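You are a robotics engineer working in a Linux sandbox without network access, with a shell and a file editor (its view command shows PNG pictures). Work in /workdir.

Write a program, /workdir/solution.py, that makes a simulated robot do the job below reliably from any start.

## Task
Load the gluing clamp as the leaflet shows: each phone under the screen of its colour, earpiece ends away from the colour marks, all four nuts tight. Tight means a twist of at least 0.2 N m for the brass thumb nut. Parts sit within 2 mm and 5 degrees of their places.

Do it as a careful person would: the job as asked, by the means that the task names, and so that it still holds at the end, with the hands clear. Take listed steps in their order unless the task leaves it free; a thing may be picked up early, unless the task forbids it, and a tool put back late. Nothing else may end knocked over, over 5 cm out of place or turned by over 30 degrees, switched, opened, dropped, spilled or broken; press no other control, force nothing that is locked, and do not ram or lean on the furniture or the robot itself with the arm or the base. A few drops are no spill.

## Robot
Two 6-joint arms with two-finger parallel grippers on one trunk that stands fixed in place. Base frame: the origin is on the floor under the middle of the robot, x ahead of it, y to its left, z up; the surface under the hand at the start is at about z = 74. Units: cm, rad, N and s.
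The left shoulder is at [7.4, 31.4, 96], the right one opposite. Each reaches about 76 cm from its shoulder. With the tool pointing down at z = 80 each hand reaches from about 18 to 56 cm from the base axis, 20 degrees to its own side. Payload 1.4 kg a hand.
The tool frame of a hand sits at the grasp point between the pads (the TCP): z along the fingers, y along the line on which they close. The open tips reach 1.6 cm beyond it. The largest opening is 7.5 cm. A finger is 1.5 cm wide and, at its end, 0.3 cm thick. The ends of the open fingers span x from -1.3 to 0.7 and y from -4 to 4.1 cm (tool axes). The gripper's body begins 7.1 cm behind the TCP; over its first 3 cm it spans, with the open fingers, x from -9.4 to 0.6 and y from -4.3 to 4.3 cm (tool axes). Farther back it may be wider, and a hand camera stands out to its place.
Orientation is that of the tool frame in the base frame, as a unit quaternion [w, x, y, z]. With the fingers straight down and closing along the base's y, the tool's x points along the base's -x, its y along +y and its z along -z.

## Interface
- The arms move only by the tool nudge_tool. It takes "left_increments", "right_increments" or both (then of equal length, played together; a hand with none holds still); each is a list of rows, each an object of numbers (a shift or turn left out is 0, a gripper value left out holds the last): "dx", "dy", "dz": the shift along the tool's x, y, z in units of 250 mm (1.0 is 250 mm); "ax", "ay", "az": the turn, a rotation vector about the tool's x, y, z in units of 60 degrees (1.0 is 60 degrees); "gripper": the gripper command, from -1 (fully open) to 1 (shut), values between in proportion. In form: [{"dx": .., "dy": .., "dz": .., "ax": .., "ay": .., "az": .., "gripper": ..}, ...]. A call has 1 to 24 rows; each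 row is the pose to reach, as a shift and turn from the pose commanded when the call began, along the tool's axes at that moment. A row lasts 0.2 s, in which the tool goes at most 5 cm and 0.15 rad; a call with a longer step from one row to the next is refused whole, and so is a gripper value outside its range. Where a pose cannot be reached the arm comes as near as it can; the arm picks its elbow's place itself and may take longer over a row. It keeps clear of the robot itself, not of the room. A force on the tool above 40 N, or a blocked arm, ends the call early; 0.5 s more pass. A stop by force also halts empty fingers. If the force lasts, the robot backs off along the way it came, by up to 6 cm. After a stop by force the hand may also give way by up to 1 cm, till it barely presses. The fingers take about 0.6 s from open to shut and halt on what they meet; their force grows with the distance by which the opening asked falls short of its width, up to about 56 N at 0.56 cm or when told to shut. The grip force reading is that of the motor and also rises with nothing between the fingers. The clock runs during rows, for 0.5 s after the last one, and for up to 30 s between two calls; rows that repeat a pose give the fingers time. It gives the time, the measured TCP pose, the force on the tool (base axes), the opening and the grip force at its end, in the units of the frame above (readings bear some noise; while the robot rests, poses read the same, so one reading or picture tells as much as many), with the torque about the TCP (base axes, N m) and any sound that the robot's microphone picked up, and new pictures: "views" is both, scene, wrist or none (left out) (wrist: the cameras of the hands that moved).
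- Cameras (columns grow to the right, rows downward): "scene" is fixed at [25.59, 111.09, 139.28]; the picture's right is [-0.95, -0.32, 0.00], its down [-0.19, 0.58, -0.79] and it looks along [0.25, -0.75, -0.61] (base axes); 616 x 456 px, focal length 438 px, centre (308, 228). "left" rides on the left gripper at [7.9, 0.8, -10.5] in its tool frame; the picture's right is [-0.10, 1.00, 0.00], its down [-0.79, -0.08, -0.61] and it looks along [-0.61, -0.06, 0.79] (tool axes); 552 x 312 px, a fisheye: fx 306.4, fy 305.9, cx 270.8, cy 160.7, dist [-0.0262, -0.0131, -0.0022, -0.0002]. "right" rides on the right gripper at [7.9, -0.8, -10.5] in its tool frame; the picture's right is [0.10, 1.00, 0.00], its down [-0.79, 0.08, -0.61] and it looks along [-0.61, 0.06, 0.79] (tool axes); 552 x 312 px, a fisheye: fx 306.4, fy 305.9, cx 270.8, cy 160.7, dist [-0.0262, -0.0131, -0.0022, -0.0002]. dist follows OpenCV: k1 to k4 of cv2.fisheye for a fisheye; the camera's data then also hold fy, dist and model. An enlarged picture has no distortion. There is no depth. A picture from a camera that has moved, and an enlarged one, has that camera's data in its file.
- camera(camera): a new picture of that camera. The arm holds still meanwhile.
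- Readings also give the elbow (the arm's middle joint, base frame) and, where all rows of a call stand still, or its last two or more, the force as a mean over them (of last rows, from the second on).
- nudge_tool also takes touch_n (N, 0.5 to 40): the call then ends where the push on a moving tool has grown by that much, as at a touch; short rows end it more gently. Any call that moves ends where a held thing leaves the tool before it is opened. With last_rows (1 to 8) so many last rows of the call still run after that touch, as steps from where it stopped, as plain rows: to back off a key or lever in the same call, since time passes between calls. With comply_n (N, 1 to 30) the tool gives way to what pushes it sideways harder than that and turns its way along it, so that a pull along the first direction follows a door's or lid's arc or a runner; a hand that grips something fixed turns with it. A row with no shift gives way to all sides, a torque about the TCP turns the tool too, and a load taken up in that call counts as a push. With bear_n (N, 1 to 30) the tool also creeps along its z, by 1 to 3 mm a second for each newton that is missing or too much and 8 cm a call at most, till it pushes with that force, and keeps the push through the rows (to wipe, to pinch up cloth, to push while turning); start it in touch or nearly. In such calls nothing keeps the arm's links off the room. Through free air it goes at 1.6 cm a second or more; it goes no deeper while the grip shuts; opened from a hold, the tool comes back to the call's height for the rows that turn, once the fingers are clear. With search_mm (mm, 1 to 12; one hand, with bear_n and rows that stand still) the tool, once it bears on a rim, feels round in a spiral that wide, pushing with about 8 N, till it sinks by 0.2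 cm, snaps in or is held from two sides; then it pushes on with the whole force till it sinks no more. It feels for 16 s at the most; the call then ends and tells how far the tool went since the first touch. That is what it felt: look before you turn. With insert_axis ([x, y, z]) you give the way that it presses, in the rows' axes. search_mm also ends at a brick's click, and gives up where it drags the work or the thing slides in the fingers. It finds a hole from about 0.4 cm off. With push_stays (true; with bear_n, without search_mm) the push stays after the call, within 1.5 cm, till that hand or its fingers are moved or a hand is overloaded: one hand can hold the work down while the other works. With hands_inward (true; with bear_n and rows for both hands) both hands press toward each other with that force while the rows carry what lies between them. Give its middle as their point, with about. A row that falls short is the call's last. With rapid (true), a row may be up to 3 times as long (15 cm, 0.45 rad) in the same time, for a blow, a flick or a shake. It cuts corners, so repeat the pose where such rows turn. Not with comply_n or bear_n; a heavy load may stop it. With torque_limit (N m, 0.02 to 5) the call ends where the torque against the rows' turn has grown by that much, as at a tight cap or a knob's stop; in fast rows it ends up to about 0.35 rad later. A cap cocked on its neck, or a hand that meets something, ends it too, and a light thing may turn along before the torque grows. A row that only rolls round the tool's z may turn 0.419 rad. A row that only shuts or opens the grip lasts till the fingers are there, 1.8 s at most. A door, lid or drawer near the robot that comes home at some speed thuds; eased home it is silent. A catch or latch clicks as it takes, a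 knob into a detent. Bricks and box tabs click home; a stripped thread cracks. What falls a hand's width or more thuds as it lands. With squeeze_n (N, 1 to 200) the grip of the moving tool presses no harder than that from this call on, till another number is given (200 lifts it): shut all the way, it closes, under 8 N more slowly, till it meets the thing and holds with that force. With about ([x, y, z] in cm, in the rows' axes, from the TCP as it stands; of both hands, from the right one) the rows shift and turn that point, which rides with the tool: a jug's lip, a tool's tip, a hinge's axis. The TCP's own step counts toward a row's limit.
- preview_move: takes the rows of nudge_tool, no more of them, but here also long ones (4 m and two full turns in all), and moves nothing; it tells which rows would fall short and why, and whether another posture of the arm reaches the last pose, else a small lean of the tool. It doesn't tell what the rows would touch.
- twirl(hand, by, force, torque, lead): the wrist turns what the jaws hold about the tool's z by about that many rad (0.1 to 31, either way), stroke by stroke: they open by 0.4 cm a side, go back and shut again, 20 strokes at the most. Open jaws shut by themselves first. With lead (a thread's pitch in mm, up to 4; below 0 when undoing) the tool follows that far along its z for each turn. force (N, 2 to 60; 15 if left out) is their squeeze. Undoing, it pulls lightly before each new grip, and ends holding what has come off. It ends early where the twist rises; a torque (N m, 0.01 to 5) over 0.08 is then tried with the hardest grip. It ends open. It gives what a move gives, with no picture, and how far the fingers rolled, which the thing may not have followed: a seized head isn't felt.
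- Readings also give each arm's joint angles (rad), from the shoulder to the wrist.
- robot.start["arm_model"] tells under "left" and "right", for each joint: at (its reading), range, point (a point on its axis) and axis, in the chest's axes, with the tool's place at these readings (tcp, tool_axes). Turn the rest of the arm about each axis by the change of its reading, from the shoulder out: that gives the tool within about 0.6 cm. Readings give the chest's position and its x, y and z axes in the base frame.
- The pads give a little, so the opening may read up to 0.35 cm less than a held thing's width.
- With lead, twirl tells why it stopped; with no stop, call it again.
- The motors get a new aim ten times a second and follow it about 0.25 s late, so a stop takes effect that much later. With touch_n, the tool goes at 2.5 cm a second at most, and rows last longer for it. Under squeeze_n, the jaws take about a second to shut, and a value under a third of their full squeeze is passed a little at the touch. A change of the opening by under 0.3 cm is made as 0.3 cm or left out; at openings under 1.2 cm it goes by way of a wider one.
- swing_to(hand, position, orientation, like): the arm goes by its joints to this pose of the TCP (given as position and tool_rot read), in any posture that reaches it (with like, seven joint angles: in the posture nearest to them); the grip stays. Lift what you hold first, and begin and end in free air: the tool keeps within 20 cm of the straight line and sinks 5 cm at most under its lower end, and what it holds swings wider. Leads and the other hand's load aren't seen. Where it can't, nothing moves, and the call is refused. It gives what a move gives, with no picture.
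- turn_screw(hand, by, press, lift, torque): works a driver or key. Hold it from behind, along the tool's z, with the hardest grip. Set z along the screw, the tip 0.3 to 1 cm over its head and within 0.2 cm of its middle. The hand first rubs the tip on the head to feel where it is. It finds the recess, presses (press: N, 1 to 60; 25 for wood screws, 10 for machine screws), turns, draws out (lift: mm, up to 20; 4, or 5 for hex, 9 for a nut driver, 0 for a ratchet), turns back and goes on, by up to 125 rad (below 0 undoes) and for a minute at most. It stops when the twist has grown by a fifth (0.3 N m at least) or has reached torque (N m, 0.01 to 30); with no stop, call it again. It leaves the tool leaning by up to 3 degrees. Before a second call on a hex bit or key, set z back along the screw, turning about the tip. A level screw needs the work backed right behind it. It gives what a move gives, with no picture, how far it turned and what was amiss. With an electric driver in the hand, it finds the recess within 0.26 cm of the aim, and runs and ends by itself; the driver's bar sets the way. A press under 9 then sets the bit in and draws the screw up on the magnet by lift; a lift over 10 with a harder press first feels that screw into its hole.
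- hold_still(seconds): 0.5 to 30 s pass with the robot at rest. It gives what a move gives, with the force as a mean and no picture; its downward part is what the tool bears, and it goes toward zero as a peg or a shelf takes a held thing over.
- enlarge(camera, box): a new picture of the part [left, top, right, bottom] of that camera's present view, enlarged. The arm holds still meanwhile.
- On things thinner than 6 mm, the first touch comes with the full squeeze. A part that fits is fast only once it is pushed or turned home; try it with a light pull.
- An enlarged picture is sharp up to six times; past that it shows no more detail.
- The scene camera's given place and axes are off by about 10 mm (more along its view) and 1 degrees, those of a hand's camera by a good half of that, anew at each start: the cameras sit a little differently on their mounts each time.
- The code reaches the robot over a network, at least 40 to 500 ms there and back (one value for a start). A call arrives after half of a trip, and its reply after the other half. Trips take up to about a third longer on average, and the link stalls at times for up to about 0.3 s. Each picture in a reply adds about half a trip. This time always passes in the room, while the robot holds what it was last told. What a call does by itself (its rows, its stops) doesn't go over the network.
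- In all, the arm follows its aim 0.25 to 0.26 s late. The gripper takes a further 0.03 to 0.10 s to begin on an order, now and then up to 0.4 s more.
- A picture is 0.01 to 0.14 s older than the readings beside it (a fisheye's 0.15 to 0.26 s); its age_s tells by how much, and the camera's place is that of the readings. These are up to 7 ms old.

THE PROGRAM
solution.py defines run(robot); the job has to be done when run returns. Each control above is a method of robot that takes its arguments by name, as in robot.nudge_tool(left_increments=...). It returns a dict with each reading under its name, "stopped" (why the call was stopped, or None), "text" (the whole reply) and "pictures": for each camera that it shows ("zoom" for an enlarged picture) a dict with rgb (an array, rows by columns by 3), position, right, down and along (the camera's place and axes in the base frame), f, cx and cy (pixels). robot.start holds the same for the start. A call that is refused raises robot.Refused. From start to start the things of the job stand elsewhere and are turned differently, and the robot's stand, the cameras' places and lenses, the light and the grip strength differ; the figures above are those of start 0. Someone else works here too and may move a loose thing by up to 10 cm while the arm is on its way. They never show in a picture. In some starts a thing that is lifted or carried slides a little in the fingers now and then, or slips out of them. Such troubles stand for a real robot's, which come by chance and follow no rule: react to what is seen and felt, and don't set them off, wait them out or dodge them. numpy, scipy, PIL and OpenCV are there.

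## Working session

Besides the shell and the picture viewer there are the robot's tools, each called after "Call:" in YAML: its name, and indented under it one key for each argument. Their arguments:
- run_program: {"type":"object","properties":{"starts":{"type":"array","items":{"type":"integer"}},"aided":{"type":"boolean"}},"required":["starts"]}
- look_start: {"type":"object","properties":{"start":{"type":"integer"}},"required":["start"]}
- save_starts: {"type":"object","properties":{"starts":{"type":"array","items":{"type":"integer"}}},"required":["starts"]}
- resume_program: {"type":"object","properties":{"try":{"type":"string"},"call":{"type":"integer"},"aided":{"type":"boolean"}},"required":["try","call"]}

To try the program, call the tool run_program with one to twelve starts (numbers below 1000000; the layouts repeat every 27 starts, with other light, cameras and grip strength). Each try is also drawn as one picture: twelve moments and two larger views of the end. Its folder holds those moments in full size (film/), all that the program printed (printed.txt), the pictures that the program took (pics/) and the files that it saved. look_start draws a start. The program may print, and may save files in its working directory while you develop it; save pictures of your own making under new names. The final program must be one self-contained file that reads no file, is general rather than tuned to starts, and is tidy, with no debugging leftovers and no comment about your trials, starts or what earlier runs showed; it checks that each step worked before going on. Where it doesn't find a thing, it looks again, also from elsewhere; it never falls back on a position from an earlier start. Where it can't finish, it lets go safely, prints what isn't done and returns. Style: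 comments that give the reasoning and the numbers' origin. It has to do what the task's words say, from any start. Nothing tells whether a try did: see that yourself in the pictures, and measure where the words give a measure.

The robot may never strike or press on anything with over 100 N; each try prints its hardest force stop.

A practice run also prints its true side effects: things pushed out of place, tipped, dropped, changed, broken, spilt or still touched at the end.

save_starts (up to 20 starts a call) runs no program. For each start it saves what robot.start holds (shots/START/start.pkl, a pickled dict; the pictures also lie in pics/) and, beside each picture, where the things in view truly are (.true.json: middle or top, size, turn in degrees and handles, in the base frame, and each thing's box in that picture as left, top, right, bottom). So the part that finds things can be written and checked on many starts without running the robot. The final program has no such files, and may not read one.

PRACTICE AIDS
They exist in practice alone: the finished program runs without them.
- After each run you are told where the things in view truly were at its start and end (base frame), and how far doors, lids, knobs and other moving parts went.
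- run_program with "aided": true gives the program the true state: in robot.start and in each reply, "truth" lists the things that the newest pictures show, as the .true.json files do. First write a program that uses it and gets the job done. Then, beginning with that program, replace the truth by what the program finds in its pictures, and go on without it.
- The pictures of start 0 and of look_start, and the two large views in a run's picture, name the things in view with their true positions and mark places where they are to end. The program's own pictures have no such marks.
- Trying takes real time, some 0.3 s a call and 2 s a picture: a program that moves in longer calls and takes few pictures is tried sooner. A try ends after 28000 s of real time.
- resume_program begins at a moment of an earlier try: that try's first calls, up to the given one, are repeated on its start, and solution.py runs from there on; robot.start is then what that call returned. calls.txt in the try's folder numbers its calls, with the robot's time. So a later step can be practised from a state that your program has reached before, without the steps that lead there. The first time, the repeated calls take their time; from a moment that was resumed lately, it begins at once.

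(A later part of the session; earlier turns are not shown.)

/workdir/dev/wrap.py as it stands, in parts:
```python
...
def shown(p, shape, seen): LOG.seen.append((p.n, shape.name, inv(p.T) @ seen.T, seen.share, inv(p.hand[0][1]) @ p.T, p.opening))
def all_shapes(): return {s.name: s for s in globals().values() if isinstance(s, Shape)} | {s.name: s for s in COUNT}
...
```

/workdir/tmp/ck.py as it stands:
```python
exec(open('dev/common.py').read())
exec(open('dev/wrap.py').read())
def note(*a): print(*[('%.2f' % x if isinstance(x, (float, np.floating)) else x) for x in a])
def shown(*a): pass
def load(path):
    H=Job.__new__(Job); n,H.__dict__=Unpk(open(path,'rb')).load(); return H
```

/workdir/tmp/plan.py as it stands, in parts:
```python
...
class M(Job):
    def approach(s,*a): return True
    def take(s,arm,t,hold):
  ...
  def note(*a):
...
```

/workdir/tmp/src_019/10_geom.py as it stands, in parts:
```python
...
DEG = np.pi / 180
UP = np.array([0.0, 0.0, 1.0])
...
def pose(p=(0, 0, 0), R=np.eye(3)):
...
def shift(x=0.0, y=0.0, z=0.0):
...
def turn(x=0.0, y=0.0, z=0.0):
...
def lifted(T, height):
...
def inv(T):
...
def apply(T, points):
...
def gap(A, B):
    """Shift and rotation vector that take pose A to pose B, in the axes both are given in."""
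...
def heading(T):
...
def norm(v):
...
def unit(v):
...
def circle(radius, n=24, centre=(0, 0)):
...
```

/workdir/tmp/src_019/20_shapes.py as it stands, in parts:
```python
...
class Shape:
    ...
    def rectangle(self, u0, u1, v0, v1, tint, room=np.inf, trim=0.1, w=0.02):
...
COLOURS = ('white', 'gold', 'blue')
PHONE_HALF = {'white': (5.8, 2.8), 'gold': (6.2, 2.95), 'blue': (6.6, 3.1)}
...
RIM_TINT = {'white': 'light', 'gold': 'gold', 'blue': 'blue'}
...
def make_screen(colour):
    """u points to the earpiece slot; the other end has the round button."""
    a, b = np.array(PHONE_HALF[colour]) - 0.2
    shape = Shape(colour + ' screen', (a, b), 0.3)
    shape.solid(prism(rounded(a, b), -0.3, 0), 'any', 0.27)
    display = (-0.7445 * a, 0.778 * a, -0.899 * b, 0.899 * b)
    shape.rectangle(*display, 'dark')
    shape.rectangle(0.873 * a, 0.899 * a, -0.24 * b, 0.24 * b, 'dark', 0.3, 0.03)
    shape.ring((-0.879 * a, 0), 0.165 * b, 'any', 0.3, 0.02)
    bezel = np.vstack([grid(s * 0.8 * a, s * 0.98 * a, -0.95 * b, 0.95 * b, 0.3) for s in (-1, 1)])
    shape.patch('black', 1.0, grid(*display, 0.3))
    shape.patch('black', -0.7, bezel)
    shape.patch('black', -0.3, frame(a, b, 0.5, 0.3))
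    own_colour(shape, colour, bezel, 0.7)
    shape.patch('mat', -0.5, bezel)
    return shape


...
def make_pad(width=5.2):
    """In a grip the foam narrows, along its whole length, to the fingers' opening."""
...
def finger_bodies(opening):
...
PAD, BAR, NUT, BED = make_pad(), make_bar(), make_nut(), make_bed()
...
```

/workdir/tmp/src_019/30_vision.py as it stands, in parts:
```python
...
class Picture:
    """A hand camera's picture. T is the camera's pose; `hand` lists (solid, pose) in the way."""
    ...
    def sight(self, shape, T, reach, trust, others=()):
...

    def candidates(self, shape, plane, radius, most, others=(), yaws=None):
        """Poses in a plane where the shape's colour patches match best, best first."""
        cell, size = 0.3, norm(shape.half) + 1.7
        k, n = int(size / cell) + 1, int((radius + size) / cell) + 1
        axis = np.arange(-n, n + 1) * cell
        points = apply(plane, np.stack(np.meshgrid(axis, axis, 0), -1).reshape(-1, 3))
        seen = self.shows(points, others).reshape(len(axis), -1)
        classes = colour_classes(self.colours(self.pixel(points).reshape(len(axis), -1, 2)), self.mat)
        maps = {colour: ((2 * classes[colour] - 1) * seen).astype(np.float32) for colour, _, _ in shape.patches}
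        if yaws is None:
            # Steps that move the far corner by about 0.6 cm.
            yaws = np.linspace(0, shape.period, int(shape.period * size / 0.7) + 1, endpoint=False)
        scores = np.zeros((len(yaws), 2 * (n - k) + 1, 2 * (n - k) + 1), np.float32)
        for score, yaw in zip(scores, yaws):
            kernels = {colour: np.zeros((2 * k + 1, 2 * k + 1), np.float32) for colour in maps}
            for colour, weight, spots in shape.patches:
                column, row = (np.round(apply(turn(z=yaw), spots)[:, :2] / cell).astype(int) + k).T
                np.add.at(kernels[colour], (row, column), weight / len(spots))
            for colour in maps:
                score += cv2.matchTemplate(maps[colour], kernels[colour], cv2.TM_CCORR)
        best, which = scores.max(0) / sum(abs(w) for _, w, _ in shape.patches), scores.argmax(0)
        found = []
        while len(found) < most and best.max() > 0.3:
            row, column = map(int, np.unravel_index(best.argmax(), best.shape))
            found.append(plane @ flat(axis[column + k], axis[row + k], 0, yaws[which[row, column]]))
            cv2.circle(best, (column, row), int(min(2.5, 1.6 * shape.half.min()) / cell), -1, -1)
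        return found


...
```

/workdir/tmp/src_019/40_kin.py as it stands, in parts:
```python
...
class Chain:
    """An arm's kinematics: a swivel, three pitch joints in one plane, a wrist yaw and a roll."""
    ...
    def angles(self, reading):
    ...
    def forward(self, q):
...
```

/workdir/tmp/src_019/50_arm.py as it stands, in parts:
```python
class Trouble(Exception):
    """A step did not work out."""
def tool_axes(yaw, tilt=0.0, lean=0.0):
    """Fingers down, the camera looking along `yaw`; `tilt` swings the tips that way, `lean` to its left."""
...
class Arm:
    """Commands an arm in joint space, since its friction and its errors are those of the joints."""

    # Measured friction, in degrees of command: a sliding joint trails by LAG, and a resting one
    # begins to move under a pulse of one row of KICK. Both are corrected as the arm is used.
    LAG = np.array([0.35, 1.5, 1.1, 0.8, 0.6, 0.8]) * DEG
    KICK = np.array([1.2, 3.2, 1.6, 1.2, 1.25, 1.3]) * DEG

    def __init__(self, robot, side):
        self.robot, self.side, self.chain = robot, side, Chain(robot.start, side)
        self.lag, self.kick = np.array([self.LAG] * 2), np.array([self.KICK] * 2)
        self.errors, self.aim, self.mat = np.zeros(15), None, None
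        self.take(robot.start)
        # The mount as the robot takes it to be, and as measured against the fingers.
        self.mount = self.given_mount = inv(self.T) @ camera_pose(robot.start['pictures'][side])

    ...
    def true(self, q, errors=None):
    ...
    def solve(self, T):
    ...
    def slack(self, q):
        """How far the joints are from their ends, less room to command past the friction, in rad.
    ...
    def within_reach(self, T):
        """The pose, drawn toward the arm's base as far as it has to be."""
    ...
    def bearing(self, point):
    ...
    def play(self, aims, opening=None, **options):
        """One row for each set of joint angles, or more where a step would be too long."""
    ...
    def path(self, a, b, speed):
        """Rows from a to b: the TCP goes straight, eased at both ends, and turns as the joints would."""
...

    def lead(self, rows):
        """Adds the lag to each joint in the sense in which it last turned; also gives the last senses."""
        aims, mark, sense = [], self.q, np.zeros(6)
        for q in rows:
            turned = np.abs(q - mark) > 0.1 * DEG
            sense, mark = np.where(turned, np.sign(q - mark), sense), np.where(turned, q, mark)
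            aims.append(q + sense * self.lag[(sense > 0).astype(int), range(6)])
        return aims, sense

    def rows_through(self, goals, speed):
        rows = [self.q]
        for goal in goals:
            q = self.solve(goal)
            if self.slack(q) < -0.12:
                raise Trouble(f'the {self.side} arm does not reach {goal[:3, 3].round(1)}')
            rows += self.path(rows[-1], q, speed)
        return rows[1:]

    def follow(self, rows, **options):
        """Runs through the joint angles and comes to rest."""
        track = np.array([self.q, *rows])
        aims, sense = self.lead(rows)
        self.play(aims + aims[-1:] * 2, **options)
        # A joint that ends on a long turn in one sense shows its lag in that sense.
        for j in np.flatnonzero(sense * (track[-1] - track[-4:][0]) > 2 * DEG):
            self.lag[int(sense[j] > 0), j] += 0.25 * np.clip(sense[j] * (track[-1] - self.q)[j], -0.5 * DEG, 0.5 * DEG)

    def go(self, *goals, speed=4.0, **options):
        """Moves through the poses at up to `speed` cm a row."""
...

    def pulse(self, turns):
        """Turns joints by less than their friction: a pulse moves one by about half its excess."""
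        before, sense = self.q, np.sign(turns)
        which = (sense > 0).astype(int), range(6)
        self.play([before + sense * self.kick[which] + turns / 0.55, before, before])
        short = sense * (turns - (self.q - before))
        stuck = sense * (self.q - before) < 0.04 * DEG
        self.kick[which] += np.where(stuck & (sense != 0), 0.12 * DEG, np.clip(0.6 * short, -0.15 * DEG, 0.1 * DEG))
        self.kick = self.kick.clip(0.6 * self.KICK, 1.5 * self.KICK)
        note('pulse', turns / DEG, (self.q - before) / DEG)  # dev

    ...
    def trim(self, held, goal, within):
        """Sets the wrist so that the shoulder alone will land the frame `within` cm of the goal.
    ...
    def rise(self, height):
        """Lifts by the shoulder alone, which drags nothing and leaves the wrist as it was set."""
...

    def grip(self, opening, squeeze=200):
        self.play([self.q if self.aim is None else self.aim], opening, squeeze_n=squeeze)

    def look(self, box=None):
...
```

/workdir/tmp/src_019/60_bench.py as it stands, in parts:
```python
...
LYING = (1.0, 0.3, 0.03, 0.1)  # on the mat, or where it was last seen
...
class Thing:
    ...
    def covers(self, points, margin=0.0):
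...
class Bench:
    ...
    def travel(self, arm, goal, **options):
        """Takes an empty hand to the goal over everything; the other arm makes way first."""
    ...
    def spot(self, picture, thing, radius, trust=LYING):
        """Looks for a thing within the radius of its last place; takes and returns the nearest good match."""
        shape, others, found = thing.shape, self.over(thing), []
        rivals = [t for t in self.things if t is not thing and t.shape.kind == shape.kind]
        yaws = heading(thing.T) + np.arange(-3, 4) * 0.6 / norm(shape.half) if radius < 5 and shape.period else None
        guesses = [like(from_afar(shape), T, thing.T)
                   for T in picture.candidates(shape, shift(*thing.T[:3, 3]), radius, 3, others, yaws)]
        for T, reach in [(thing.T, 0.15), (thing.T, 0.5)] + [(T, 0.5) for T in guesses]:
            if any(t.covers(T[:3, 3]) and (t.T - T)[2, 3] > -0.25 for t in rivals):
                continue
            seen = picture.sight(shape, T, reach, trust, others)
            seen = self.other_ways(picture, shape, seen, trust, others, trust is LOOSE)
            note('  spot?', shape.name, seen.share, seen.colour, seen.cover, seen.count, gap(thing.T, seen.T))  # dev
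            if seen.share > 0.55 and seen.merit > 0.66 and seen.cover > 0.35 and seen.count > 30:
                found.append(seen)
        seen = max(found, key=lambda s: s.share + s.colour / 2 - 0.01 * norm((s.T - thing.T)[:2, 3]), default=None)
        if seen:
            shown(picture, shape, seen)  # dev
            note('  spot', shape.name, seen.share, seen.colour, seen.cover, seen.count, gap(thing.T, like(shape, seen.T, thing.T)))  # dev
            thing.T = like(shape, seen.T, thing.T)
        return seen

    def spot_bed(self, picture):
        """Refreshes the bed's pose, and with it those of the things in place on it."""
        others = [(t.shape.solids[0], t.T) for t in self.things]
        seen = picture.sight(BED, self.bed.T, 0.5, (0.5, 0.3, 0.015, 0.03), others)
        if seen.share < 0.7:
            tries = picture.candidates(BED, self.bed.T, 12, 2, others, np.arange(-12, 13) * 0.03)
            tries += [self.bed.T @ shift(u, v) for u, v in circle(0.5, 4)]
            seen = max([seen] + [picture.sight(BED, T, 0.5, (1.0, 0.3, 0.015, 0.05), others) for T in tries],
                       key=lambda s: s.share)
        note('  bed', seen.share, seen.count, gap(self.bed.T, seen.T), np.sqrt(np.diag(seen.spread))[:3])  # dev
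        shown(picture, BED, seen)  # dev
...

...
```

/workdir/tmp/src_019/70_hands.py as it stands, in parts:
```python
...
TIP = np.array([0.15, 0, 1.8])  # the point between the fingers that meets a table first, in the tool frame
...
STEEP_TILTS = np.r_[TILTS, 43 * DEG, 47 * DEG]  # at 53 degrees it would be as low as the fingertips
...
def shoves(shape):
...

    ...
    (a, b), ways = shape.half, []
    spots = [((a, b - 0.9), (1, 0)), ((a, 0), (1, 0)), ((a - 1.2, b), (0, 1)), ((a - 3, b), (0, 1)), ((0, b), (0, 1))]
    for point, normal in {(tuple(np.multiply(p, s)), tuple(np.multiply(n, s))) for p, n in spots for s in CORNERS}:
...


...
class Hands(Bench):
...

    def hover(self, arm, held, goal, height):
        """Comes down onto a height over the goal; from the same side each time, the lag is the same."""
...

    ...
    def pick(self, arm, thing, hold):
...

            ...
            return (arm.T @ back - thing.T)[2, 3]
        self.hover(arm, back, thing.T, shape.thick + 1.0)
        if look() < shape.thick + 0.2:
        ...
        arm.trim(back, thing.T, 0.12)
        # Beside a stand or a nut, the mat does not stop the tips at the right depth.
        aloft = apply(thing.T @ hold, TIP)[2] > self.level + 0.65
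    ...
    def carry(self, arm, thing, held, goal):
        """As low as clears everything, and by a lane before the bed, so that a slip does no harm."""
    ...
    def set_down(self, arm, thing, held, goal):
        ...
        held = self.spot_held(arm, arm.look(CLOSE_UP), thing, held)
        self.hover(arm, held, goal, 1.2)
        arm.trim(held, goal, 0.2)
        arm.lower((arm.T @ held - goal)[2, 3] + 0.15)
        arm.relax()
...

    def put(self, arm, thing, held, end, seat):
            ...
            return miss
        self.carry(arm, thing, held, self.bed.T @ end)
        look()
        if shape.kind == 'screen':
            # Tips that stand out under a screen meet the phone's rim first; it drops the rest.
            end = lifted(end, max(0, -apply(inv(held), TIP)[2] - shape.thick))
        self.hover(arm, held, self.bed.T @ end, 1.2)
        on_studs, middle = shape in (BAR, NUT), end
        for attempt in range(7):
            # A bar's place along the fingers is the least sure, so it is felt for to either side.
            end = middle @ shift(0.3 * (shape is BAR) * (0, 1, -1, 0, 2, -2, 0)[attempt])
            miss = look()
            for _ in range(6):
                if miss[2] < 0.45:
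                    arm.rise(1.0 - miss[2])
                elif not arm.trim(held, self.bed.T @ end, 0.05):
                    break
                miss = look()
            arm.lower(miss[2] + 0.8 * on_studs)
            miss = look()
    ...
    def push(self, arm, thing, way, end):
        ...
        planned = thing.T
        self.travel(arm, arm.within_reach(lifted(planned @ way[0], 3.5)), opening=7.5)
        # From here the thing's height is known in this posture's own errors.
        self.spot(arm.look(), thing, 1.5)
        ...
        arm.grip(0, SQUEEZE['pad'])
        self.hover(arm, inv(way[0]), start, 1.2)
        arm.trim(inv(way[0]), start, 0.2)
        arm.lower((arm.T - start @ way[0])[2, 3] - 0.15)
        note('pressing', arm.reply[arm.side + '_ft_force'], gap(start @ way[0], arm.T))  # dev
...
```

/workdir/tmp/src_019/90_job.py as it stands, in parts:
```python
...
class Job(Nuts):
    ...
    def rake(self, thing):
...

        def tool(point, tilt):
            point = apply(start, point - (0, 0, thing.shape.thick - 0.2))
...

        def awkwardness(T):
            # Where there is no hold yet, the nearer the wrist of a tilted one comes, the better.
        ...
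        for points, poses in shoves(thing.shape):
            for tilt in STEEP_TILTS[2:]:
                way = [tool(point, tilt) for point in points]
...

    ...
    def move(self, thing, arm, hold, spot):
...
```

View /workdir/tmp/a.png

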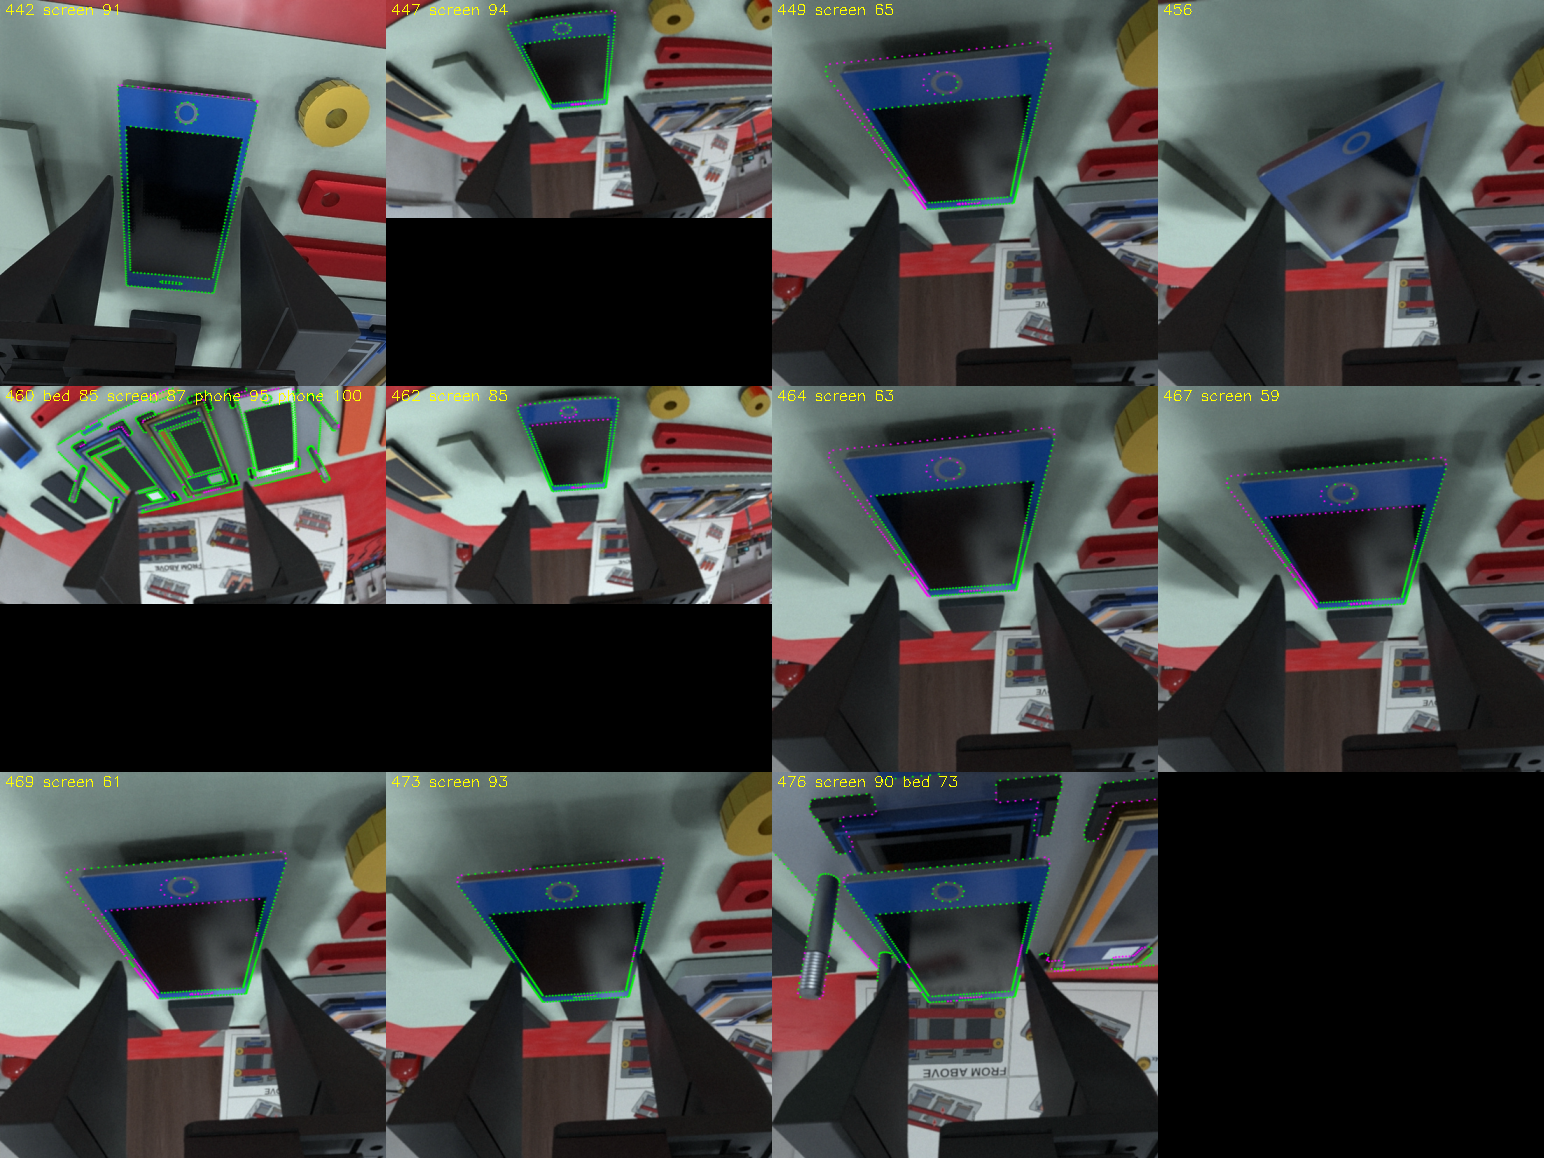

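```bash
cd /workdir; cat tools/ov.py; cat > tmp/pol.py <<'E'
exec(open('tmp/ck.py').read())
S=all_shapes()
def pic_of(L,n,mount,op):
    k,p=next(iter(L[n][3].items())); d=dict(p,rgb=cv2.imdecode(p['png'],1))
    P=Picture(d); return P
run=sys.argv[1]
L=pickle.load(open(f'runs/{run}/log.pkl','rb')); seen=pickle.load(open(f'runs/{run}/seen.pkl','rb'))
H=load(sorted(glob.glob(f'runs/{run}/ck_*.pkl'))[0])
t0=time.time(); stats={}
for n,name,Tc,share,mount,op in seen[::int(sys.argv[2])]:
    if share>.85 or name in('bar',): continue
    P=pic_of(L,n,mount,op); side=L[n][1]['camera']; arm=getattr(H,side)
    k=max(i for i in range(n) if side+'_joint angles' in L[i][2]); q=arm.chain.angles(L[k][2][side+'_joint angles'])
    T=arm.true(q); P.T=T@mount; P.mat=arm.mat; P.hand=[(b,T) for b in finger_bodies(op)]
    shape=S[name]; T0=P.T@Tc
    if name=='pad' and op<5.3 and op>4: shape=make_pad(op+.03)
    others=[(S[m].solids[0],P.T@X) for nn,m,X,*_ in seen if nn==n and m not in(name,'bed')]
    trust=(.5,.3,.015,.03) if name=='bed' else LYING
    a=P.sight(shape,T0,.1,trust,others); best=a; along=unit(T0[:3,3]-P.T[:3,3]); across=unit(np.cross(along,UP)); ahead=np.cross(UP,across); win=None
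    for i,d in enumerate([.4*along,-.4*along,.25*across,-.25*across,.8*along,-.8*along,.4*ahead,-.4*ahead]):
        o=P.sight(shape,shift(*d)@a.T,.2,trust,others)
        if o.share>best.share+.03: best=o; win=i
    stats.setdefault(shape.kind,[]).append(best.share-a.share)
    if best.share>a.share+.06: print(n,name,'%.2f %.2f -> %.2f'%(share,a.share,best.share),win,gap(a.T,best.T)[:3])
print({k:(len(v),int((np.array(v)>.06).sum())) for k,v in stats.items()},time.time()-t0)
E
(timeout 500 python3 tmp/pol.py 019_start12 1 > tmp/o1 &  timeout 500 python3 tmp/pol.py 019_start6 4 > tmp/o2; wait); tail -30 tmp/o1; tail -30 tmp/o2
```

```text
"usage: ov.py run cols scale idx|a:b ... : logged pictures with the fitted models -> tmp/a.png"
exec(open('/workdir/dev/common.py').read())
run,cols,sc=sys.argv[1],int(sys.argv[2]),float(sys.argv[3]); d=f'/workdir/runs/{run}/'
L=pickle.load(open(d+'log.pkl','rb')); S=pickle.load(open(d+'seen.pkl','rb')); ims=[]; idx=[]
SH={s.name:s for s in [BED,*COUNT]}
for a in sys.argv[4:]:
    idx+=list(range(int(a.split(':')[0]),min(len(L),int(a.split(':')[1])+1))) if ':' in a else [int(a)]
for i in idx:
    for k,p in L[i][3].items():
        p['rgb']=cv2.imdecode(p['png'],1); mine=[s for s in S if s[0]==i]; pic=Picture(p)
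        if mine: pic.hand=[(b,inv(mine[0][4])) for b in finger_bodies(mine[0][5])]
        im=pic.rgb.copy()
        for s in mine:
            others=[(SH[o[1]].solids[0],o[2]) for o in mine if o[1]!=s[1] and o[1]!='bed']
            e=pic.edges(SH[s[1]],s[2],.004,others)
            if e is None: continue
            P,al,rays,g,w=e; uv=pic.pixel(apply(s[2],P)); q=pic.pixel(rays*10)
            for a,b,ww in zip(uv,q,w): cv2.circle(im,tuple(int(v) for v in (a-.5)*16),12,(0,255,0) if ww>0 and norm(a-b)<1.2 else (255,0,255),-1,cv2.LINE_AA,4)
        im=cv2.resize(im,None,fx=sc,fy=sc,interpolation=cv2.INTER_AREA if sc<1 else cv2.INTER_CUBIC)
        cv2.putText(im,f'{i} '+' '.join('%s %d'%(s[1].split()[-1],100*s[3]) for s in mine),(4,14),0,.5,(255,255,0),1); ims.append(im)
sheet(ims,cols)
324 bed 0.42 0.41 -> 0.62 1 [-0.25 -0.17  0.26]
467 blue screen 0.60 0.61 -> 0.93 4 [ 0.38  0.10 -0.23]
537 blue screen 0.58 0.75 -> 0.95 0 [-0.23 -0.00  0.01]
546 blue screen 0.64 0.64 -> 0.71 6 [-0.44 -0.03  0.05]
553 blue screen 0.60 0.60 -> 0.71 3 [-0.08  0.24  0.01]
555 blue screen 0.59 0.60 -> 0.74 3 [-0.06  0.24 -0.01]
572 blue screen 0.59 0.59 -> 0.72 3 [-0.02  0.25 -0.03]
574 blue screen 0.61 0.60 -> 0.74 3 [-0.07  0.25 -0.00]
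576 blue screen 0.62 0.61 -> 0.73 3 [ 0.02  0.26 -0.04]
{'phone': (40, 0), 'bed': (66, 1), 'screen': (17, 8)} 29.89622473716736
1438 platen 0.69 0.65 -> 0.73 1 [-0.18  0.14  0.31]
1586 platen 0.73 0.71 -> 0.77 0 [ 0.15 -0.14 -0.27]
1831 bed 0.75 0.38 -> 0.44 3 [ 0.00 -0.00 -0.00]
1871 platen 0.73 0.60 -> 0.69 0 [ 0.18 -0.16 -0.31]
2163 bed 0.81 0.38 -> 0.44 1 [-0.05  0.13  0.00]
{'phone': (6, 0), 'screen': (2, 0), 'bed': (124, 2), 'pad': (6, 0), 'platen': (5, 3)} 38.85598421096802
```

```bash
cd /workdir; cat > tmp/pol2.py <<'E'
exec(open('tmp/ck.py').read())
S=all_shapes()
def variant(colour,mode):
    a, b = np.array(PHONE_HALF[colour]) - 0.2
    shape=make_screen(colour)
    if mode>=1:
        t={'blue':'gold','gold':'blue','white':'dark'}[colour]
        shape.lines[:4]=[(*l[:3],t,l[4]) for l in shape.lines[:4]]
    if mode>=2: shape.rectangle(-a,a,-b,b,RIM_TINT[colour],w=0.0)
    return shape
V={(c,m):variant(c,m) for c in COLOURS for m in range(3)}
rng=np.random.default_rng(0); stats={}
for run in sys.argv[2:]:
  L=pickle.load(open(f'runs/{run}/log.pkl','rb')); seen=pickle.load(open(f'runs/{run}/seen.pkl','rb'))
  H=load(sorted(glob.glob(f'runs/{run}/ck_*.pkl'))[0])
  for n,name,Tc,share,mount,op in [s for s in seen if 'screen' in s[1]][::int(sys.argv[1])]:
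    k,p=next(iter(L[n][3].items())); P=Picture(dict(p,rgb=cv2.imdecode(p['png'],1))); side=L[n][1]['camera']; arm=getattr(H,side)
    k=max(i for i in range(n) if side+'_joint angles' in L[i][2]); q=arm.chain.angles(L[k][2][side+'_joint angles'])
    T=arm.true(q); P.T=T@mount; P.mat=arm.mat; P.hand=[(b,T) for b in finger_bodies(op)]
    T0=P.T@Tc; c=name.split()[0]; onbed=H.bed.covers(T0[:3,3])
    G=[T0]+[shift(*rng.uniform(-.3,.3,3))@T0 for _ in range(4)]
    R=[[P.sight(V[c,m],g,.5,LYING) for g in G] for m in range(3)]
    best=[max(r,key=lambda s:s.share) for r in R]
    for m in range(3):
        stats.setdefault((c,L[n][0][:3],'bed' if onbed else 'off',m),[]).append((best[m].share,np.mean([norm((s.T-best[2].T)[:3,3])<.12 for s in R[m]]),norm((best[m].T-best[0].T)[:3,3])))
for k in sorted(stats):
    if k[3]==0: print(k[:3],len(stats[k]),*['| %.2f conv %.2f d %.3f'%(*np.mean(stats[(*k[:3],m)],0)[:2],np.median(stats[(*k[:3],m)],0)[2]) for m in range(3)])
E
(timeout 550 python3 tmp/pol2.py 2 019_start12 019_start9 > tmp/o1 &  timeout 550 python3 tmp/pol2.py 2 019_start6 019_start1 018_start2 > tmp/o2; wait); cat tmp/o1; echo; cat tmp/o2
```

```text
('blue', 'cam', 'bed') 2 | 0.93 conv 0.60 d 0.000 | 0.93 conv 0.60 d 0.001 | 0.87 conv 1.00 d 0.083
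('blue', 'cam', 'off') 3 | 0.89 conv 0.47 d 0.000 | 0.96 conv 0.93 d 0.000 | 0.95 conv 1.00 d 0.030
('blue', 'enl', 'bed') 11 | 0.82 conv 0.44 d 0.000 | 0.90 conv 1.00 d 0.002 | 0.91 conv 0.98 d 0.011
('blue', 'enl', 'off') 13 | 0.79 conv 0.45 d 0.000 | 0.94 conv 1.00 d 0.001 | 0.96 conv 1.00 d 0.025
('gold', 'cam', 'off') 1 | 0.91 conv 1.00 d 0.000 | 0.91 conv 1.00 d 0.000 | 0.95 conv 1.00 d 0.024
('gold', 'enl', 'bed') 3 | 0.96 conv 1.00 d 0.000 | 0.96 conv 1.00 d 0.001 | 0.84 conv 1.00 d 0.010
('gold', 'enl', 'off') 2 | 0.98 conv 1.00 d 0.000 | 0.98 conv 1.00 d 0.000 | 0.98 conv 1.00 d 0.014
('white', 'cam', 'bed') 3 | 0.80 conv 0.00 d 0.000 | 0.80 conv 0.00 d 0.000 | 0.82 conv 0.93 d 0.299
('white', 'cam', 'off') 2 | 0.88 conv 1.00 d 0.000 | 0.88 conv 1.00 d 0.000 | 0.89 conv 1.00 d 0.038
('white', 'enl', 'bed') 8 | 0.92 conv 1.00 d 0.000 | 0.92 conv 1.00 d 0.000 | 0.90 conv 0.97 d 0.033
('white', 'enl', 'off') 2 | 0.91 conv 1.00 d 0.000 | 0.91 conv 1.00 d 0.000 | 0.87 conv 1.00 d 0.026

('blue', 'cam', 'bed') 3 | 0.71 conv 0.33 d 0.000 | 0.71 conv 0.33 d 0.001 | 0.71 conv 0.67 d 0.313
('blue', 'cam', 'off') 3 | 0.97 conv 0.80 d 0.000 | 0.97 conv 1.00 d 0.000 | 0.96 conv 1.00 d 0.005
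('blue', 'enl', 'bed') 17 | 0.81 conv 0.51 d 0.000 | 0.87 conv 1.00 d 0.001 | 0.85 conv 0.99 d 0.009
('blue', 'enl', 'off') 7 | 0.90 conv 0.40 d 0.000 | 0.95 conv 1.00 d 0.001 | 0.94 conv 1.00 d 0.007
('gold', 'cam', 'bed') 4 | 0.90 conv 0.75 d 0.000 | 0.90 conv 0.75 d 0.000 | 0.85 conv 0.95 d 0.072
('gold', 'cam', 'off') 2 | 0.95 conv 1.00 d 0.000 | 0.95 conv 1.00 d 0.000 | 0.95 conv 1.00 d 0.024
('gold', 'enl', 'bed') 12 | 0.89 conv 0.98 d 0.000 | 0.89 conv 1.00 d 0.000 | 0.81 conv 0.93 d 0.026
('gold', 'enl', 'off') 15 | 0.90 conv 0.97 d 0.000 | 0.90 conv 1.00 d 0.000 | 0.92 conv 1.00 d 0.013
('white', 'cam', 'bed') 2 | 0.87 conv 0.00 d 0.000 | 0.87 conv 0.00 d 0.000 | 0.88 conv 0.90 d 0.221
('white', 'cam', 'off') 3 | 0.97 conv 1.00 d 0.000 | 0.97 conv 1.00 d 0.000 | 0.93 conv 1.00 d 0.044
('white', 'enl', 'bed') 9 | 0.88 conv 1.00 d 0.000 | 0.88 conv 1.00 d 0.000 | 0.89 conv 1.00 d 0.042
('white', 'enl', 'off') 6 | 0.92 conv 1.00 d 0.000 | 0.92 conv 1.00 d 0.000 | 0.90 conv 1.00 d 0.039
```

```bash
cd /workdir; python3 - <<'E'
import sys; sys.path.insert(0,'tools'); from ed import *
sub(20,"""    shape.rectangle(*display, 'dark')
    shape.rectangle(0.873""","""    # The display lacks the bezel's colour; mere darkness would also fit the blue bezel's outer edge.
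    shape.rectangle(*display, {'white': 'dark', 'gold': 'blue', 'blue': 'gold'}[colour])
    shape.rectangle(0.873""")
E
cat > tmp/pol3.py <<'E'
exec(open('tmp/ck.py').read())
S=all_shapes()
rng=np.random.default_rng(0); stats={}
for run in sys.argv[2:]:
  L=pickle.load(open(f'runs/{run}/log.pkl','rb')); seen=pickle.load(open(f'runs/{run}/seen.pkl','rb'))
  H=load(sorted(glob.glob(f'runs/{run}/ck_*.pkl'))[0])
  for kind in ('phone','pad','platen','bed','bar'):
   mine=[s for s in seen if kind in s[1]]
   for n,name,Tc,share,mount,op in mine[::max(1,len(mine)//int(sys.argv[1]))]:
    k,p=next(iter(L[n][3].items())); P=Picture(dict(p,rgb=cv2.imdecode(p['png'],1))); side=L[n][1]['camera']; arm=getattr(H,side)
    k=max(i for i in range(n) if side+'_joint angles' in L[i][2]); q=arm.chain.angles(L[k][2][side+'_joint angles'])
    T=arm.true(q); P.T=T@mount; P.mat=arm.mat; P.hand=[(b,T) for b in finger_bodies(op)]
    T0=P.T@Tc; onbed=H.bed.covers(T0[:3,3]); shape=S[name]
    if name=='pad' and 4<op<5.3: shape=make_pad(op+.03)
    ck=max((int(f.split('_')[-1][:-4]) for f in glob.glob(f'runs/{run}/ck_*.pkl') if int(f.split('_')[-1][:-4])<=n),default=None)
    others=[(S[m].solids[0],P.T@X) for nn,m,X,*_ in seen if nn==n and m not in(name,'bed')]
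    if name=='bed' and ck: others+=[(t.shape.solids[0],T0@t.seat) for t in load(f'runs/{run}/ck_{ck}.pkl').things if t.seat is not None]
    G=[T0]+[shift(*rng.uniform(-.3,.3,3))@T0 for _ in range(4)]
    R=[P.sight(shape,g,.5,(.5,.3,.015,.03) if name=='bed' else LYING,others) for g in G]
    best=max(R,key=lambda s:s.share)
    stats.setdefault((name,L[n][0][:3],'bed' if onbed else 'off'),[]).append((best.share,np.mean([norm((s.T-best.T)[:3,3])<.12 for s in R]),share))
for k in sorted(stats): print(k,len(stats[k]),'best %.2f conv %.2f logged %.2f'%tuple(np.mean(stats[k],0)))
E
(timeout 550 python3 tmp/pol3.py 20 019_start12 019_start9 > tmp/o1 &  timeout 550 python3 tmp/pol3.py 20 019_start6 019_start1 > tmp/o2; wait); paste tmp/o1 tmp/o2 | tr -d "'" | column -t -s $'\t'
```

```text
bash: column: command not found
```

```bash
cd /workdir; paste tmp/o1 tmp/o2 | tr -d "',"
```

```text
(bed cam bed) 4 best 0.85 conv 1.00 logged 0.87	(bar cam off) 2 best 0.99 conv 1.00 logged 0.95
(bed enl bed) 43 best 0.84 conv 0.97 logged 0.84	(bar enl bed) 37 best 0.84 conv 0.71 logged 0.78
(blue phone cam bed) 1 best 0.99 conv 1.00 logged 0.99	(bar enl off) 2 best 0.90 conv 0.60 logged 0.88
(blue phone cam off) 1 best 0.92 conv 1.00 logged 0.92	(bed cam bed) 1 best 0.89 conv 1.00 logged 0.87
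(blue phone enl bed) 8 best 0.83 conv 0.93 logged 0.83	(bed enl bed) 41 best 0.86 conv 0.99 logged 0.87
(blue phone enl off) 4 best 0.82 conv 0.90 logged 0.83	(blue phone cam bed) 1 best 1.00 conv 1.00 logged 1.00
(gold phone cam bed) 3 best 0.96 conv 1.00 logged 0.95	(blue phone cam off) 3 best 0.94 conv 1.00 logged 0.94
(gold phone cam off) 2 best 0.91 conv 1.00 logged 0.91	(blue phone enl bed) 11 best 0.84 conv 0.95 logged 0.84
(gold phone enl bed) 16 best 0.88 conv 0.90 logged 0.88	(blue phone enl off) 6 best 0.87 conv 1.00 logged 0.87
(gold phone enl off) 4 best 0.90 conv 1.00 logged 0.90	(gold phone cam bed) 2 best 0.96 conv 1.00 logged 0.96
(pad cam bed) 3 best 0.94 conv 0.87 logged 0.78	(gold phone cam off) 1 best 0.96 conv 1.00 logged 0.96
(pad cam off) 12 best 0.93 conv 0.98 logged 0.92	(gold phone enl bed) 8 best 0.87 conv 0.95 logged 0.87
(pad enl bed) 3 best 0.85 conv 0.93 logged 0.88	(gold phone enl off) 5 best 0.88 conv 0.92 logged 0.88
(pad enl off) 2 best 0.95 conv 1.00 logged 0.94	(pad cam bed) 3 best 0.90 conv 0.93 logged 0.89
(white phone cam bed) 1 best 0.91 conv 0.80 logged 0.87	(pad cam off) 8 best 0.98 conv 0.93 logged 0.98
(white phone cam off) 1 best 0.90 conv 1.00 logged 0.90	(pad enl bed) 28 best 0.85 conv 0.94 logged 0.85
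(white phone enl bed) 7 best 0.93 conv 0.89 logged 0.93	(pad enl off) 5 best 0.96 conv 1.00 logged 0.96
(white phone enl off) 4 best 0.89 conv 0.90 logged 0.89	(platen cam bed) 5 best 0.89 conv 0.88 logged 0.81
	(platen cam off) 6 best 0.93 conv 0.93 logged 0.93
	(platen enl bed) 25 best 0.80 conv 0.70 logged 0.83
	(platen enl off) 12 best 0.88 conv 0.82 logged 0.89
	(white phone cam bed) 2 best 0.97 conv 1.00 logged 0.96
	(white phone cam off) 2 best 0.90 conv 1.00 logged 0.91
	(white phone enl bed) 13 best 0.92 conv 0.97 logged 0.92
	(white phone enl off) 4 best 0.92 conv 1.00 logged 0.92
```

```bash
cd /workdir; python3 - <<'E'
import sys; sys.path.insert(0,'tools'); from ed import *
cut(50,"    # Measured friction, in degrees of command","        self.errors, self.aim, self.mat",'''    # Measured friction, in degrees of command: a joint rests within BAND of BIAS, trails by that much
    # as it slides, and begins to move under a pulse of one row of KICK. All are corrected in use.
    BIAS = np.array([0, -0.2, -0.5, 0, 0, 0]) * DEG
    BAND = np.array([0.4, 1.55, 1.1, 0.7, 0.7, 0.8]) * DEG
    KICK = np.array([1.2, 3.2, 1.6, 1.2, 1.25, 1.3]) * DEG
    # The joints' turns in a hop: they raise the tool by 2.5 cm, and cancel each other sideways.
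    HOP = np.array([1.2, -2.0, -2.0, 2.6, 2.6, 2.4]) * DEG
    SHOULDER = np.eye(6)[1]

    def __init__(self, robot, side):
        self.robot, self.side, self.chain = robot, side, Chain(robot.start, side)
        self.bias, self.band, self.kick = self.BIAS, self.BAND, np.array([self.KICK] * 2)
''')
cut(50,"    def lead(self, rows):","    def rows_through",'''    def friction(self, q):
        """The shoulder's grows with its load, and so with the reach; BAND holds at 42 cm."""
        radius = norm((self.chain.forward(q)[:3, 3] - self.chain.base)[:2])
        return self.band * (1, max(radius, 30) / 42, 1, 1, 1, 1)

    def learn(self, miss, sense, gain):
        """Corrects by what turns in these senses fell short. Loads change often, the friction hardly."""
        miss = gain * np.abs(sense) * miss.clip(-0.8 * DEG, 0.8 * DEG)
        self.bias = np.clip(self.bias + miss, self.BIAS - DEG, self.BIAS + DEG)
        self.band = np.clip(self.band + 0.25 * sense * miss, 0.6 * self.BAND, 1.6 * self.BAND)

    @property
    def rest(self):
        """The command under which no joint creeps, and the arm neither presses nor springs when a load goes."""
        return self.q + self.bias

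    def lead(self, rows):
        """Adds the friction to each joint in the sense in which it last turned; also gives the last senses."""
        aims, mark, sense = [], self.q, np.zeros(6)
        for q in rows:
            turned = np.abs(q - mark) > 0.1 * DEG
            sense, mark = np.where(turned, np.sign(q - mark), sense), np.where(turned, q, mark)
            aims.append(q + self.bias + sense * self.friction(q))
        return aims, sense

    def joints_for(self, goal):
        q = self.solve(goal)
        if self.slack(q) < -0.12:
            raise Trouble(f'the {self.side} arm does not reach {goal[:3, 3].round(1)}')
        return q

''')
cut(50,"            q = self.solve(goal)\n            if self.slack(q) < -0.12:","        return rows[1:]","            rows += self.path(rows[-1], self.joints_for(goal), speed)\n")
cut(50,"        # A joint that ends on a long turn","    def go(",'''        # Only a joint that ends on a long turn in one sense shows how it trails.
        self.learn(track[-1] - self.q, sense * (sense * (track[-1] - track[-4:][0]) > 2 * DEG), 0.25)

''')
cut(50,"    def pulse(self","    def grip(",'''    def hop(self, q):
        """Rises, first by the shoulder alone so as to drag nothing, and comes down onto the joint angles.

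        Every joint ends on a turn in a known sense, which repeats to about 0.07 cm.
        """
        away, friction = np.sign(self.HOP), self.friction(q)
        self.play([self.rest - self.SHOULDER * (friction + 2 * DEG)] * 2
                  + [q + self.bias - away * friction + share * (self.HOP + 2 * away * friction)
                     for share in (1, 1, 1, 0.83, 0.67, 0.5, 0.33, 0.17, 0, 0, 0)])
        self.learn(q - self.q, -away, 0.5)
        note('hop', (self.q - q) / DEG, gap(self.true(q), self.T)[:3], self.bias / DEG, self.band / DEG)  # dev

    def pulse(self, turns):
        """Turns joints by less than their friction: a pulse moves one by about half its excess."""
        before, sense = self.q, np.sign(turns)
        which = (sense > 0).astype(int), range(6)
        self.play([self.rest + sense * self.kick[which] + turns / 0.55, self.rest, self.rest])
        short = sense * (turns - (self.q - before))
        stuck = sense * (self.q - before) < 0.04 * DEG
        self.kick[which] += np.where(stuck & (sense != 0), 0.12 * DEG, np.clip(0.6 * short, -0.15 * DEG, 0.1 * DEG))
        self.kick = self.kick.clip(0.6 * self.KICK, 1.5 * self.KICK)
        note('pulse', turns / DEG, (self.q - before) / DEG)  # dev

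    def turns_to(self, held, goal):
        """Turns of the shoulder and the wrist that give a frame on the tool the goal's place and heading."""
        T, joints, turns = self.T @ held, [1, 3, 4, 5], np.zeros(6)
        J = np.array([gap(T, self.true(self.q + d) @ held) for d in 1e-4 * np.eye(6)[joints]]).T / 1e-4
        turns[joints] = np.linalg.solve(J[[0, 1, 2, 5]], gap(T, goal)[[0, 1, 2, 5]])
        return turns

    def line_up(self, held, goal, height, within):
        """Sets the arm so that the shoulder alone will lower a frame on the tool onto the goal.

        Hops bring it near, and pulses of the wrist `within` so many cm. Tells whether it had to move.
        """
        over, hops, moves = self.joints_for(goal @ inv(held)) - self.shoulder_turn(height), 0, 0
        while moves < 8:
            turns = self.turns_to(held, goal)
            askew = norm(gap(goal, self.true(self.q + turns) @ held)[3:]) > 0.025 or abs(turns[3:]).max() > 2 * DEG
            # The levers, in cm, by which the wrist's joints move the ends of a part.
            turns *= np.abs(turns) * (0, 0, 0, 30, 24, 12) > within
            if hops < 3 and (askew or not -0.45 < (self.T @ held - goal)[2, 3] - height < 0.7):
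                hops += 1
                self.hop(over)
            elif turns.any():
                self.pulse(turns.clip(-3 * DEG, 3 * DEG))
            else:
                break
            moves += 1
        return moves > 0

    def shoulder_turn(self, depth):
        return self.SHOULDER * 0.01 * depth / (self.T - self.true(self.q + 0.01 * self.SHOULDER))[2, 3]

    def lower(self, depth):
        """Sinks by the shoulder alone, a little past the depth: the soft arm then presses with 1 to 3 N."""
        # From rest, the shoulder needs 0.8 degrees more than its friction to set off.
        push = self.SHOULDER * (np.maximum(self.shoulder_turn(depth) + 0.3 * DEG, 0.9 * DEG) + self.friction(self.q))
        before = self.T  # dev
        self.play(self.rest + np.outer((0.5, 0.7, 0.85, 1, 1, 1), push))
        note('lower', depth, push[1] / DEG, gap(before, self.T), self.reply[self.side + '_ft_force'])  # dev

    def lower_further(self, depth):
        """While its command still leads, the shoulder follows in steps as small as 0.3 degrees."""
        self.play([self.aim + self.shoulder_turn(depth)] * 2)

    def relax(self):
        self.play([self.rest])

''')
sub(50,"self.play([self.q if self.aim is None else self.aim], opening","self.play([self.rest if self.aim is None else self.aim], opening")

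# vision
sub(30,"    def candidates(self",'''    def polish(self, shape, seen, trust, others=()):
        """Parallel edges let a fit catch on the wrong ones, so a poor one is tried again from round about."""
        along = unit((seen.T - self.T)[:3, 3])
        for d in (0.4 * along, 0.25 * unit(np.cross(along, UP)), 0.2 * UP):
            for sense in (1, -1) if seen.share < 0.82 else ():
                other = self.sight(shape, shift(*sense * d) @ seen.T, 0.2, trust, others)
                seen = other if other.share > seen.share + 0.03 else seen
        return seen

    def candidates(self''')
sub(60,"        if seen:\n            shown(","        if seen:\n            seen = picture.polish(shape, seen, trust, others)\n            shown(")
sub(60,"""        seen = picture.sight(BED, self.bed.T, 0.5, (0.5, 0.3, 0.015, 0.03), others)
        if seen.share < 0.7:
            tries = picture.candidates(BED, self.bed.T, 12, 2, others, np.arange(-12, 13) * 0.03)
            tries += [self.bed.T @ shift(u, v) for u, v in circle(0.5, 4)]
""","""        trust = (0.5, 0.3, 0.015, 0.03)
        seen = picture.polish(BED, picture.sight(BED, self.bed.T, 0.5, trust, others), trust, others)
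        if seen.share < 0.7:
            tries = picture.candidates(BED, self.bed.T, 12, 2, others, np.arange(-12, 13) * 0.03)
            tries += [self.bed.T @ shift(u, v) for u, v in circle(0.6, 4)]
""")

# hands
cut(70,"    def hover(self","    def approach(","")
cut(70,"        self.hover(arm, back, thing.T, shape.thick + 1.0)","        # Beside a stand",'''        arm.line_up(back, thing.T, shape.thick + 1.0, 0.4)
        look()
        arm.line_up(back, thing.T, shape.thick + 1.0, 0.12)
''')
sub(70,"""        self.hover(arm, held, goal, 1.2)
        arm.trim(held, goal, 0.2)
""","""        arm.line_up(held, goal, 1.0, 0.2)
""")
cut(70,"        self.hover(arm, held, self.bed.T @ end, 1.2)","            arm.lower(miss[2] + 0.8",'''        on_studs, middle = shape in (BAR, NUT), end
        for attempt in range(7):
            # A bar's distance from the camera is the least sure, so it is felt for to either side.
            ahead = 0.3 * (shape is BAR) * np.sign(-held[0, 0]) * (1, 0, 2, 1, -1, 3, 1)[attempt]
            end = middle @ shift(ahead)
            for _ in range(3):
                if not arm.line_up(held, self.bed.T @ end, 1.0, 0.05):
                    break
                miss = look()
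''')
sub(70,"""        self.carry(arm, thing, held, self.bed.T @ end)
        look()
""","""        self.carry(arm, thing, held, self.bed.T @ end)
        miss = look()
""")
sub(70,"            arm.rise(1.0 - miss[2])\n        else:","        else:")
sub(70,"""        self.travel(arm, arm.within_reach(lifted(planned @ way[0], 3.5)), opening=7.5)
""","""        self.travel(arm, arm.within_reach(lifted(planned @ pose(UP, way[0][:3, :3]), 3.5)), opening=7.5)
""")
sub(70,"""        self.hover(arm, inv(way[0]), start, 1.2)
        arm.trim(inv(way[0]), start, 0.2)
""","""        arm.go(arm.within_reach(lifted(start @ way[0], 3)))
        arm.line_up(inv(way[0]), start, 1.3, 0.2)
""")
sub(70,"[((a, b - 0.9), (1, 0)), ((a, 0), (1, 0))","[((a, 1), (1, 0)), ((a, 0), (1, 0))")
# rake with a rolled hand
cut(90,"        def tool(point, tilt):","        def awkwardness",'''        def tool(point, tilt, roll):
            point = apply(start, point - (0, 0, thing.shape.thick - 0.2))
            return pose(point) @ tool_axes(arm.bearing(point), tilt) @ turn(z=roll) @ shift(*-TIP)

''')
cut(90,"            for tilt in STEEP_TILTS[2:]:","                costs =",'''            # Rolled so that the fingers' flat side leads, the hand can tilt more and reach 5 cm farther.
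            sideways = (inv(tool(points[0], 0, 0)) @ start)[1, :3] @ (points[1] - points[0])
            rolled = [(tilt, np.sign(sideways) * np.pi / 2) for tilt in (43 * DEG, 49 * DEG, 55 * DEG)]
            for tilt, roll in [(tilt, 0) for tilt in STEEP_TILTS[2:]] + rolled * (abs(sideways) > 1.2):
                way = [tool(point, tilt, roll) for point in points]
''')
s=open(P(90)).read().replace("rolled * (abs(sideways) > 1.2)","rolled * int(abs(sideways) > 1.2)"); open(P(90),'w').write(s)
E
grep -n "hover\|\.rise\|\.trim\|\.lag" src/*; cat tmp/far.py | head -30; cat tmp/plan.py
```

```text
exec(open('tmp/plan.py').read().split("if __name__")[0])
for n in range(14):
    J=mock(n); s=''
    for t in J.things:
        A=J.nearer(t.T[:3,3]); r=norm((t.T[:3,3]-A.chain.base)[:2]); al=wrap(heading(t.T)-A.bearing(t.T[:3,3]),np.pi)/DEG
        u,v,_=apply(inv(J.bed.T),t.T[:3,3])
        if t.shape is not BAR and t.shape is not NUT and (r>50 and abs(al)>35 or r>61): s+=' %s r%.0f a%.0f (%.0f,%.0f)|'%(t.shape.kind,r,al,u,v)
    print(n,J.bed.T[:2,3],'%.1f'%(heading(J.bed.T)/DEG),s)
exec(open('tmp/ck.py').read())
np.set_printoptions(precision=1,floatmode='fixed')
def ckpt(*a): pass
class R: pass
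class M(Job):
    def approach(s,*a): return True
    def take(s,arm,t,hold):
        if t.shape.kind=='screen' and not any(norm((t.T-T)[:2,3])<3 for T in s.stands): s.stands.append(t.T)
    def put(s,arm,t,held,end,seat): t.seat=seat; t.T=s.bed.T@seat
    def set_down(s,arm,t,held,spot): t.T=spot
    def push(s,arm,t,way,end): t.T=t.T@end
    def look_at(s,t): pass
    def lose(s,t): print('  look',t.shape.name)
    def inspect(s): pass
    def look_at(s,t): pass
    def search(s,*a): print('search')
    def recover(s): raise SystemExit
def truth(n):
    T={}
    for c in ['scene','left','right']:
        for t in json.load(open(f'shots/{n}/pics/000_{c}.true.json'))['things']: T[(t['name'],tuple(t['centre']))]=t
    return list(T.values())
def mock(n):
    r=R(); r.start=pickle.load(open(f'shots/{n}/start.pkl','rb')); J=M(r)
    for t in truth(n):
        w=t['name'].split(); col=[c for c in COLOURS if c in w]
        sh=BED if 'bed' in w else PHONE[col[0]] if 'phone' in w else SCREEN[col[0]] if 'screen' in w else PAD if 'pad' in w else PLATEN if 'platen' in w else BAR if 'bar' in w else NUT if 'nut' in w else None
        if sh is None: continue
        yaw=(t['yaw']+90+90*(sh is BAR))*DEG
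        th=Thing(sh,flat(*t['centre'][:2],74+sh.top,yaw))
        if sh is BED: J.bed=th
        else: J.things.append(th)
    bx,by=J.bed.T[:2,3]
    while sum(t.shape is NUT for t in J.things)<4:
        th=Thing(NUT,flat(bx-J.random.uniform(21,25),by+J.random.uniform(-20,20),75.8))
        if J.clear(th,th.T,1.5): J.things.append(th)
    return J
if __name__=='__main__':
  quiet='q' in sys.argv
  _n=note
  def note(*a):
    if not(quiet and (a[0]=='PLAN' and a[7]<30 and a[9]<3 or a[0]=='direct cost')): _n(*a,' %.0fs'%(time.time()-t0))
  for n in [a for a in sys.argv[1:] if a!='q']:
    J=mock(n); print('== start',n,J.bed.T[:2,3],[(t.shape.name,t.T[:2,3],round(heading(t.T)/DEG)) for t in J.things if t.shape is BAR],[s.name for s in J.missing(COUNT)]); t0=time.time()
    try: J.load_bed()
    except SystemExit: print('FAILED')
    else:
      for t in J.things:
        if t.shape is NUT: J.stroke(t,3.0)
```

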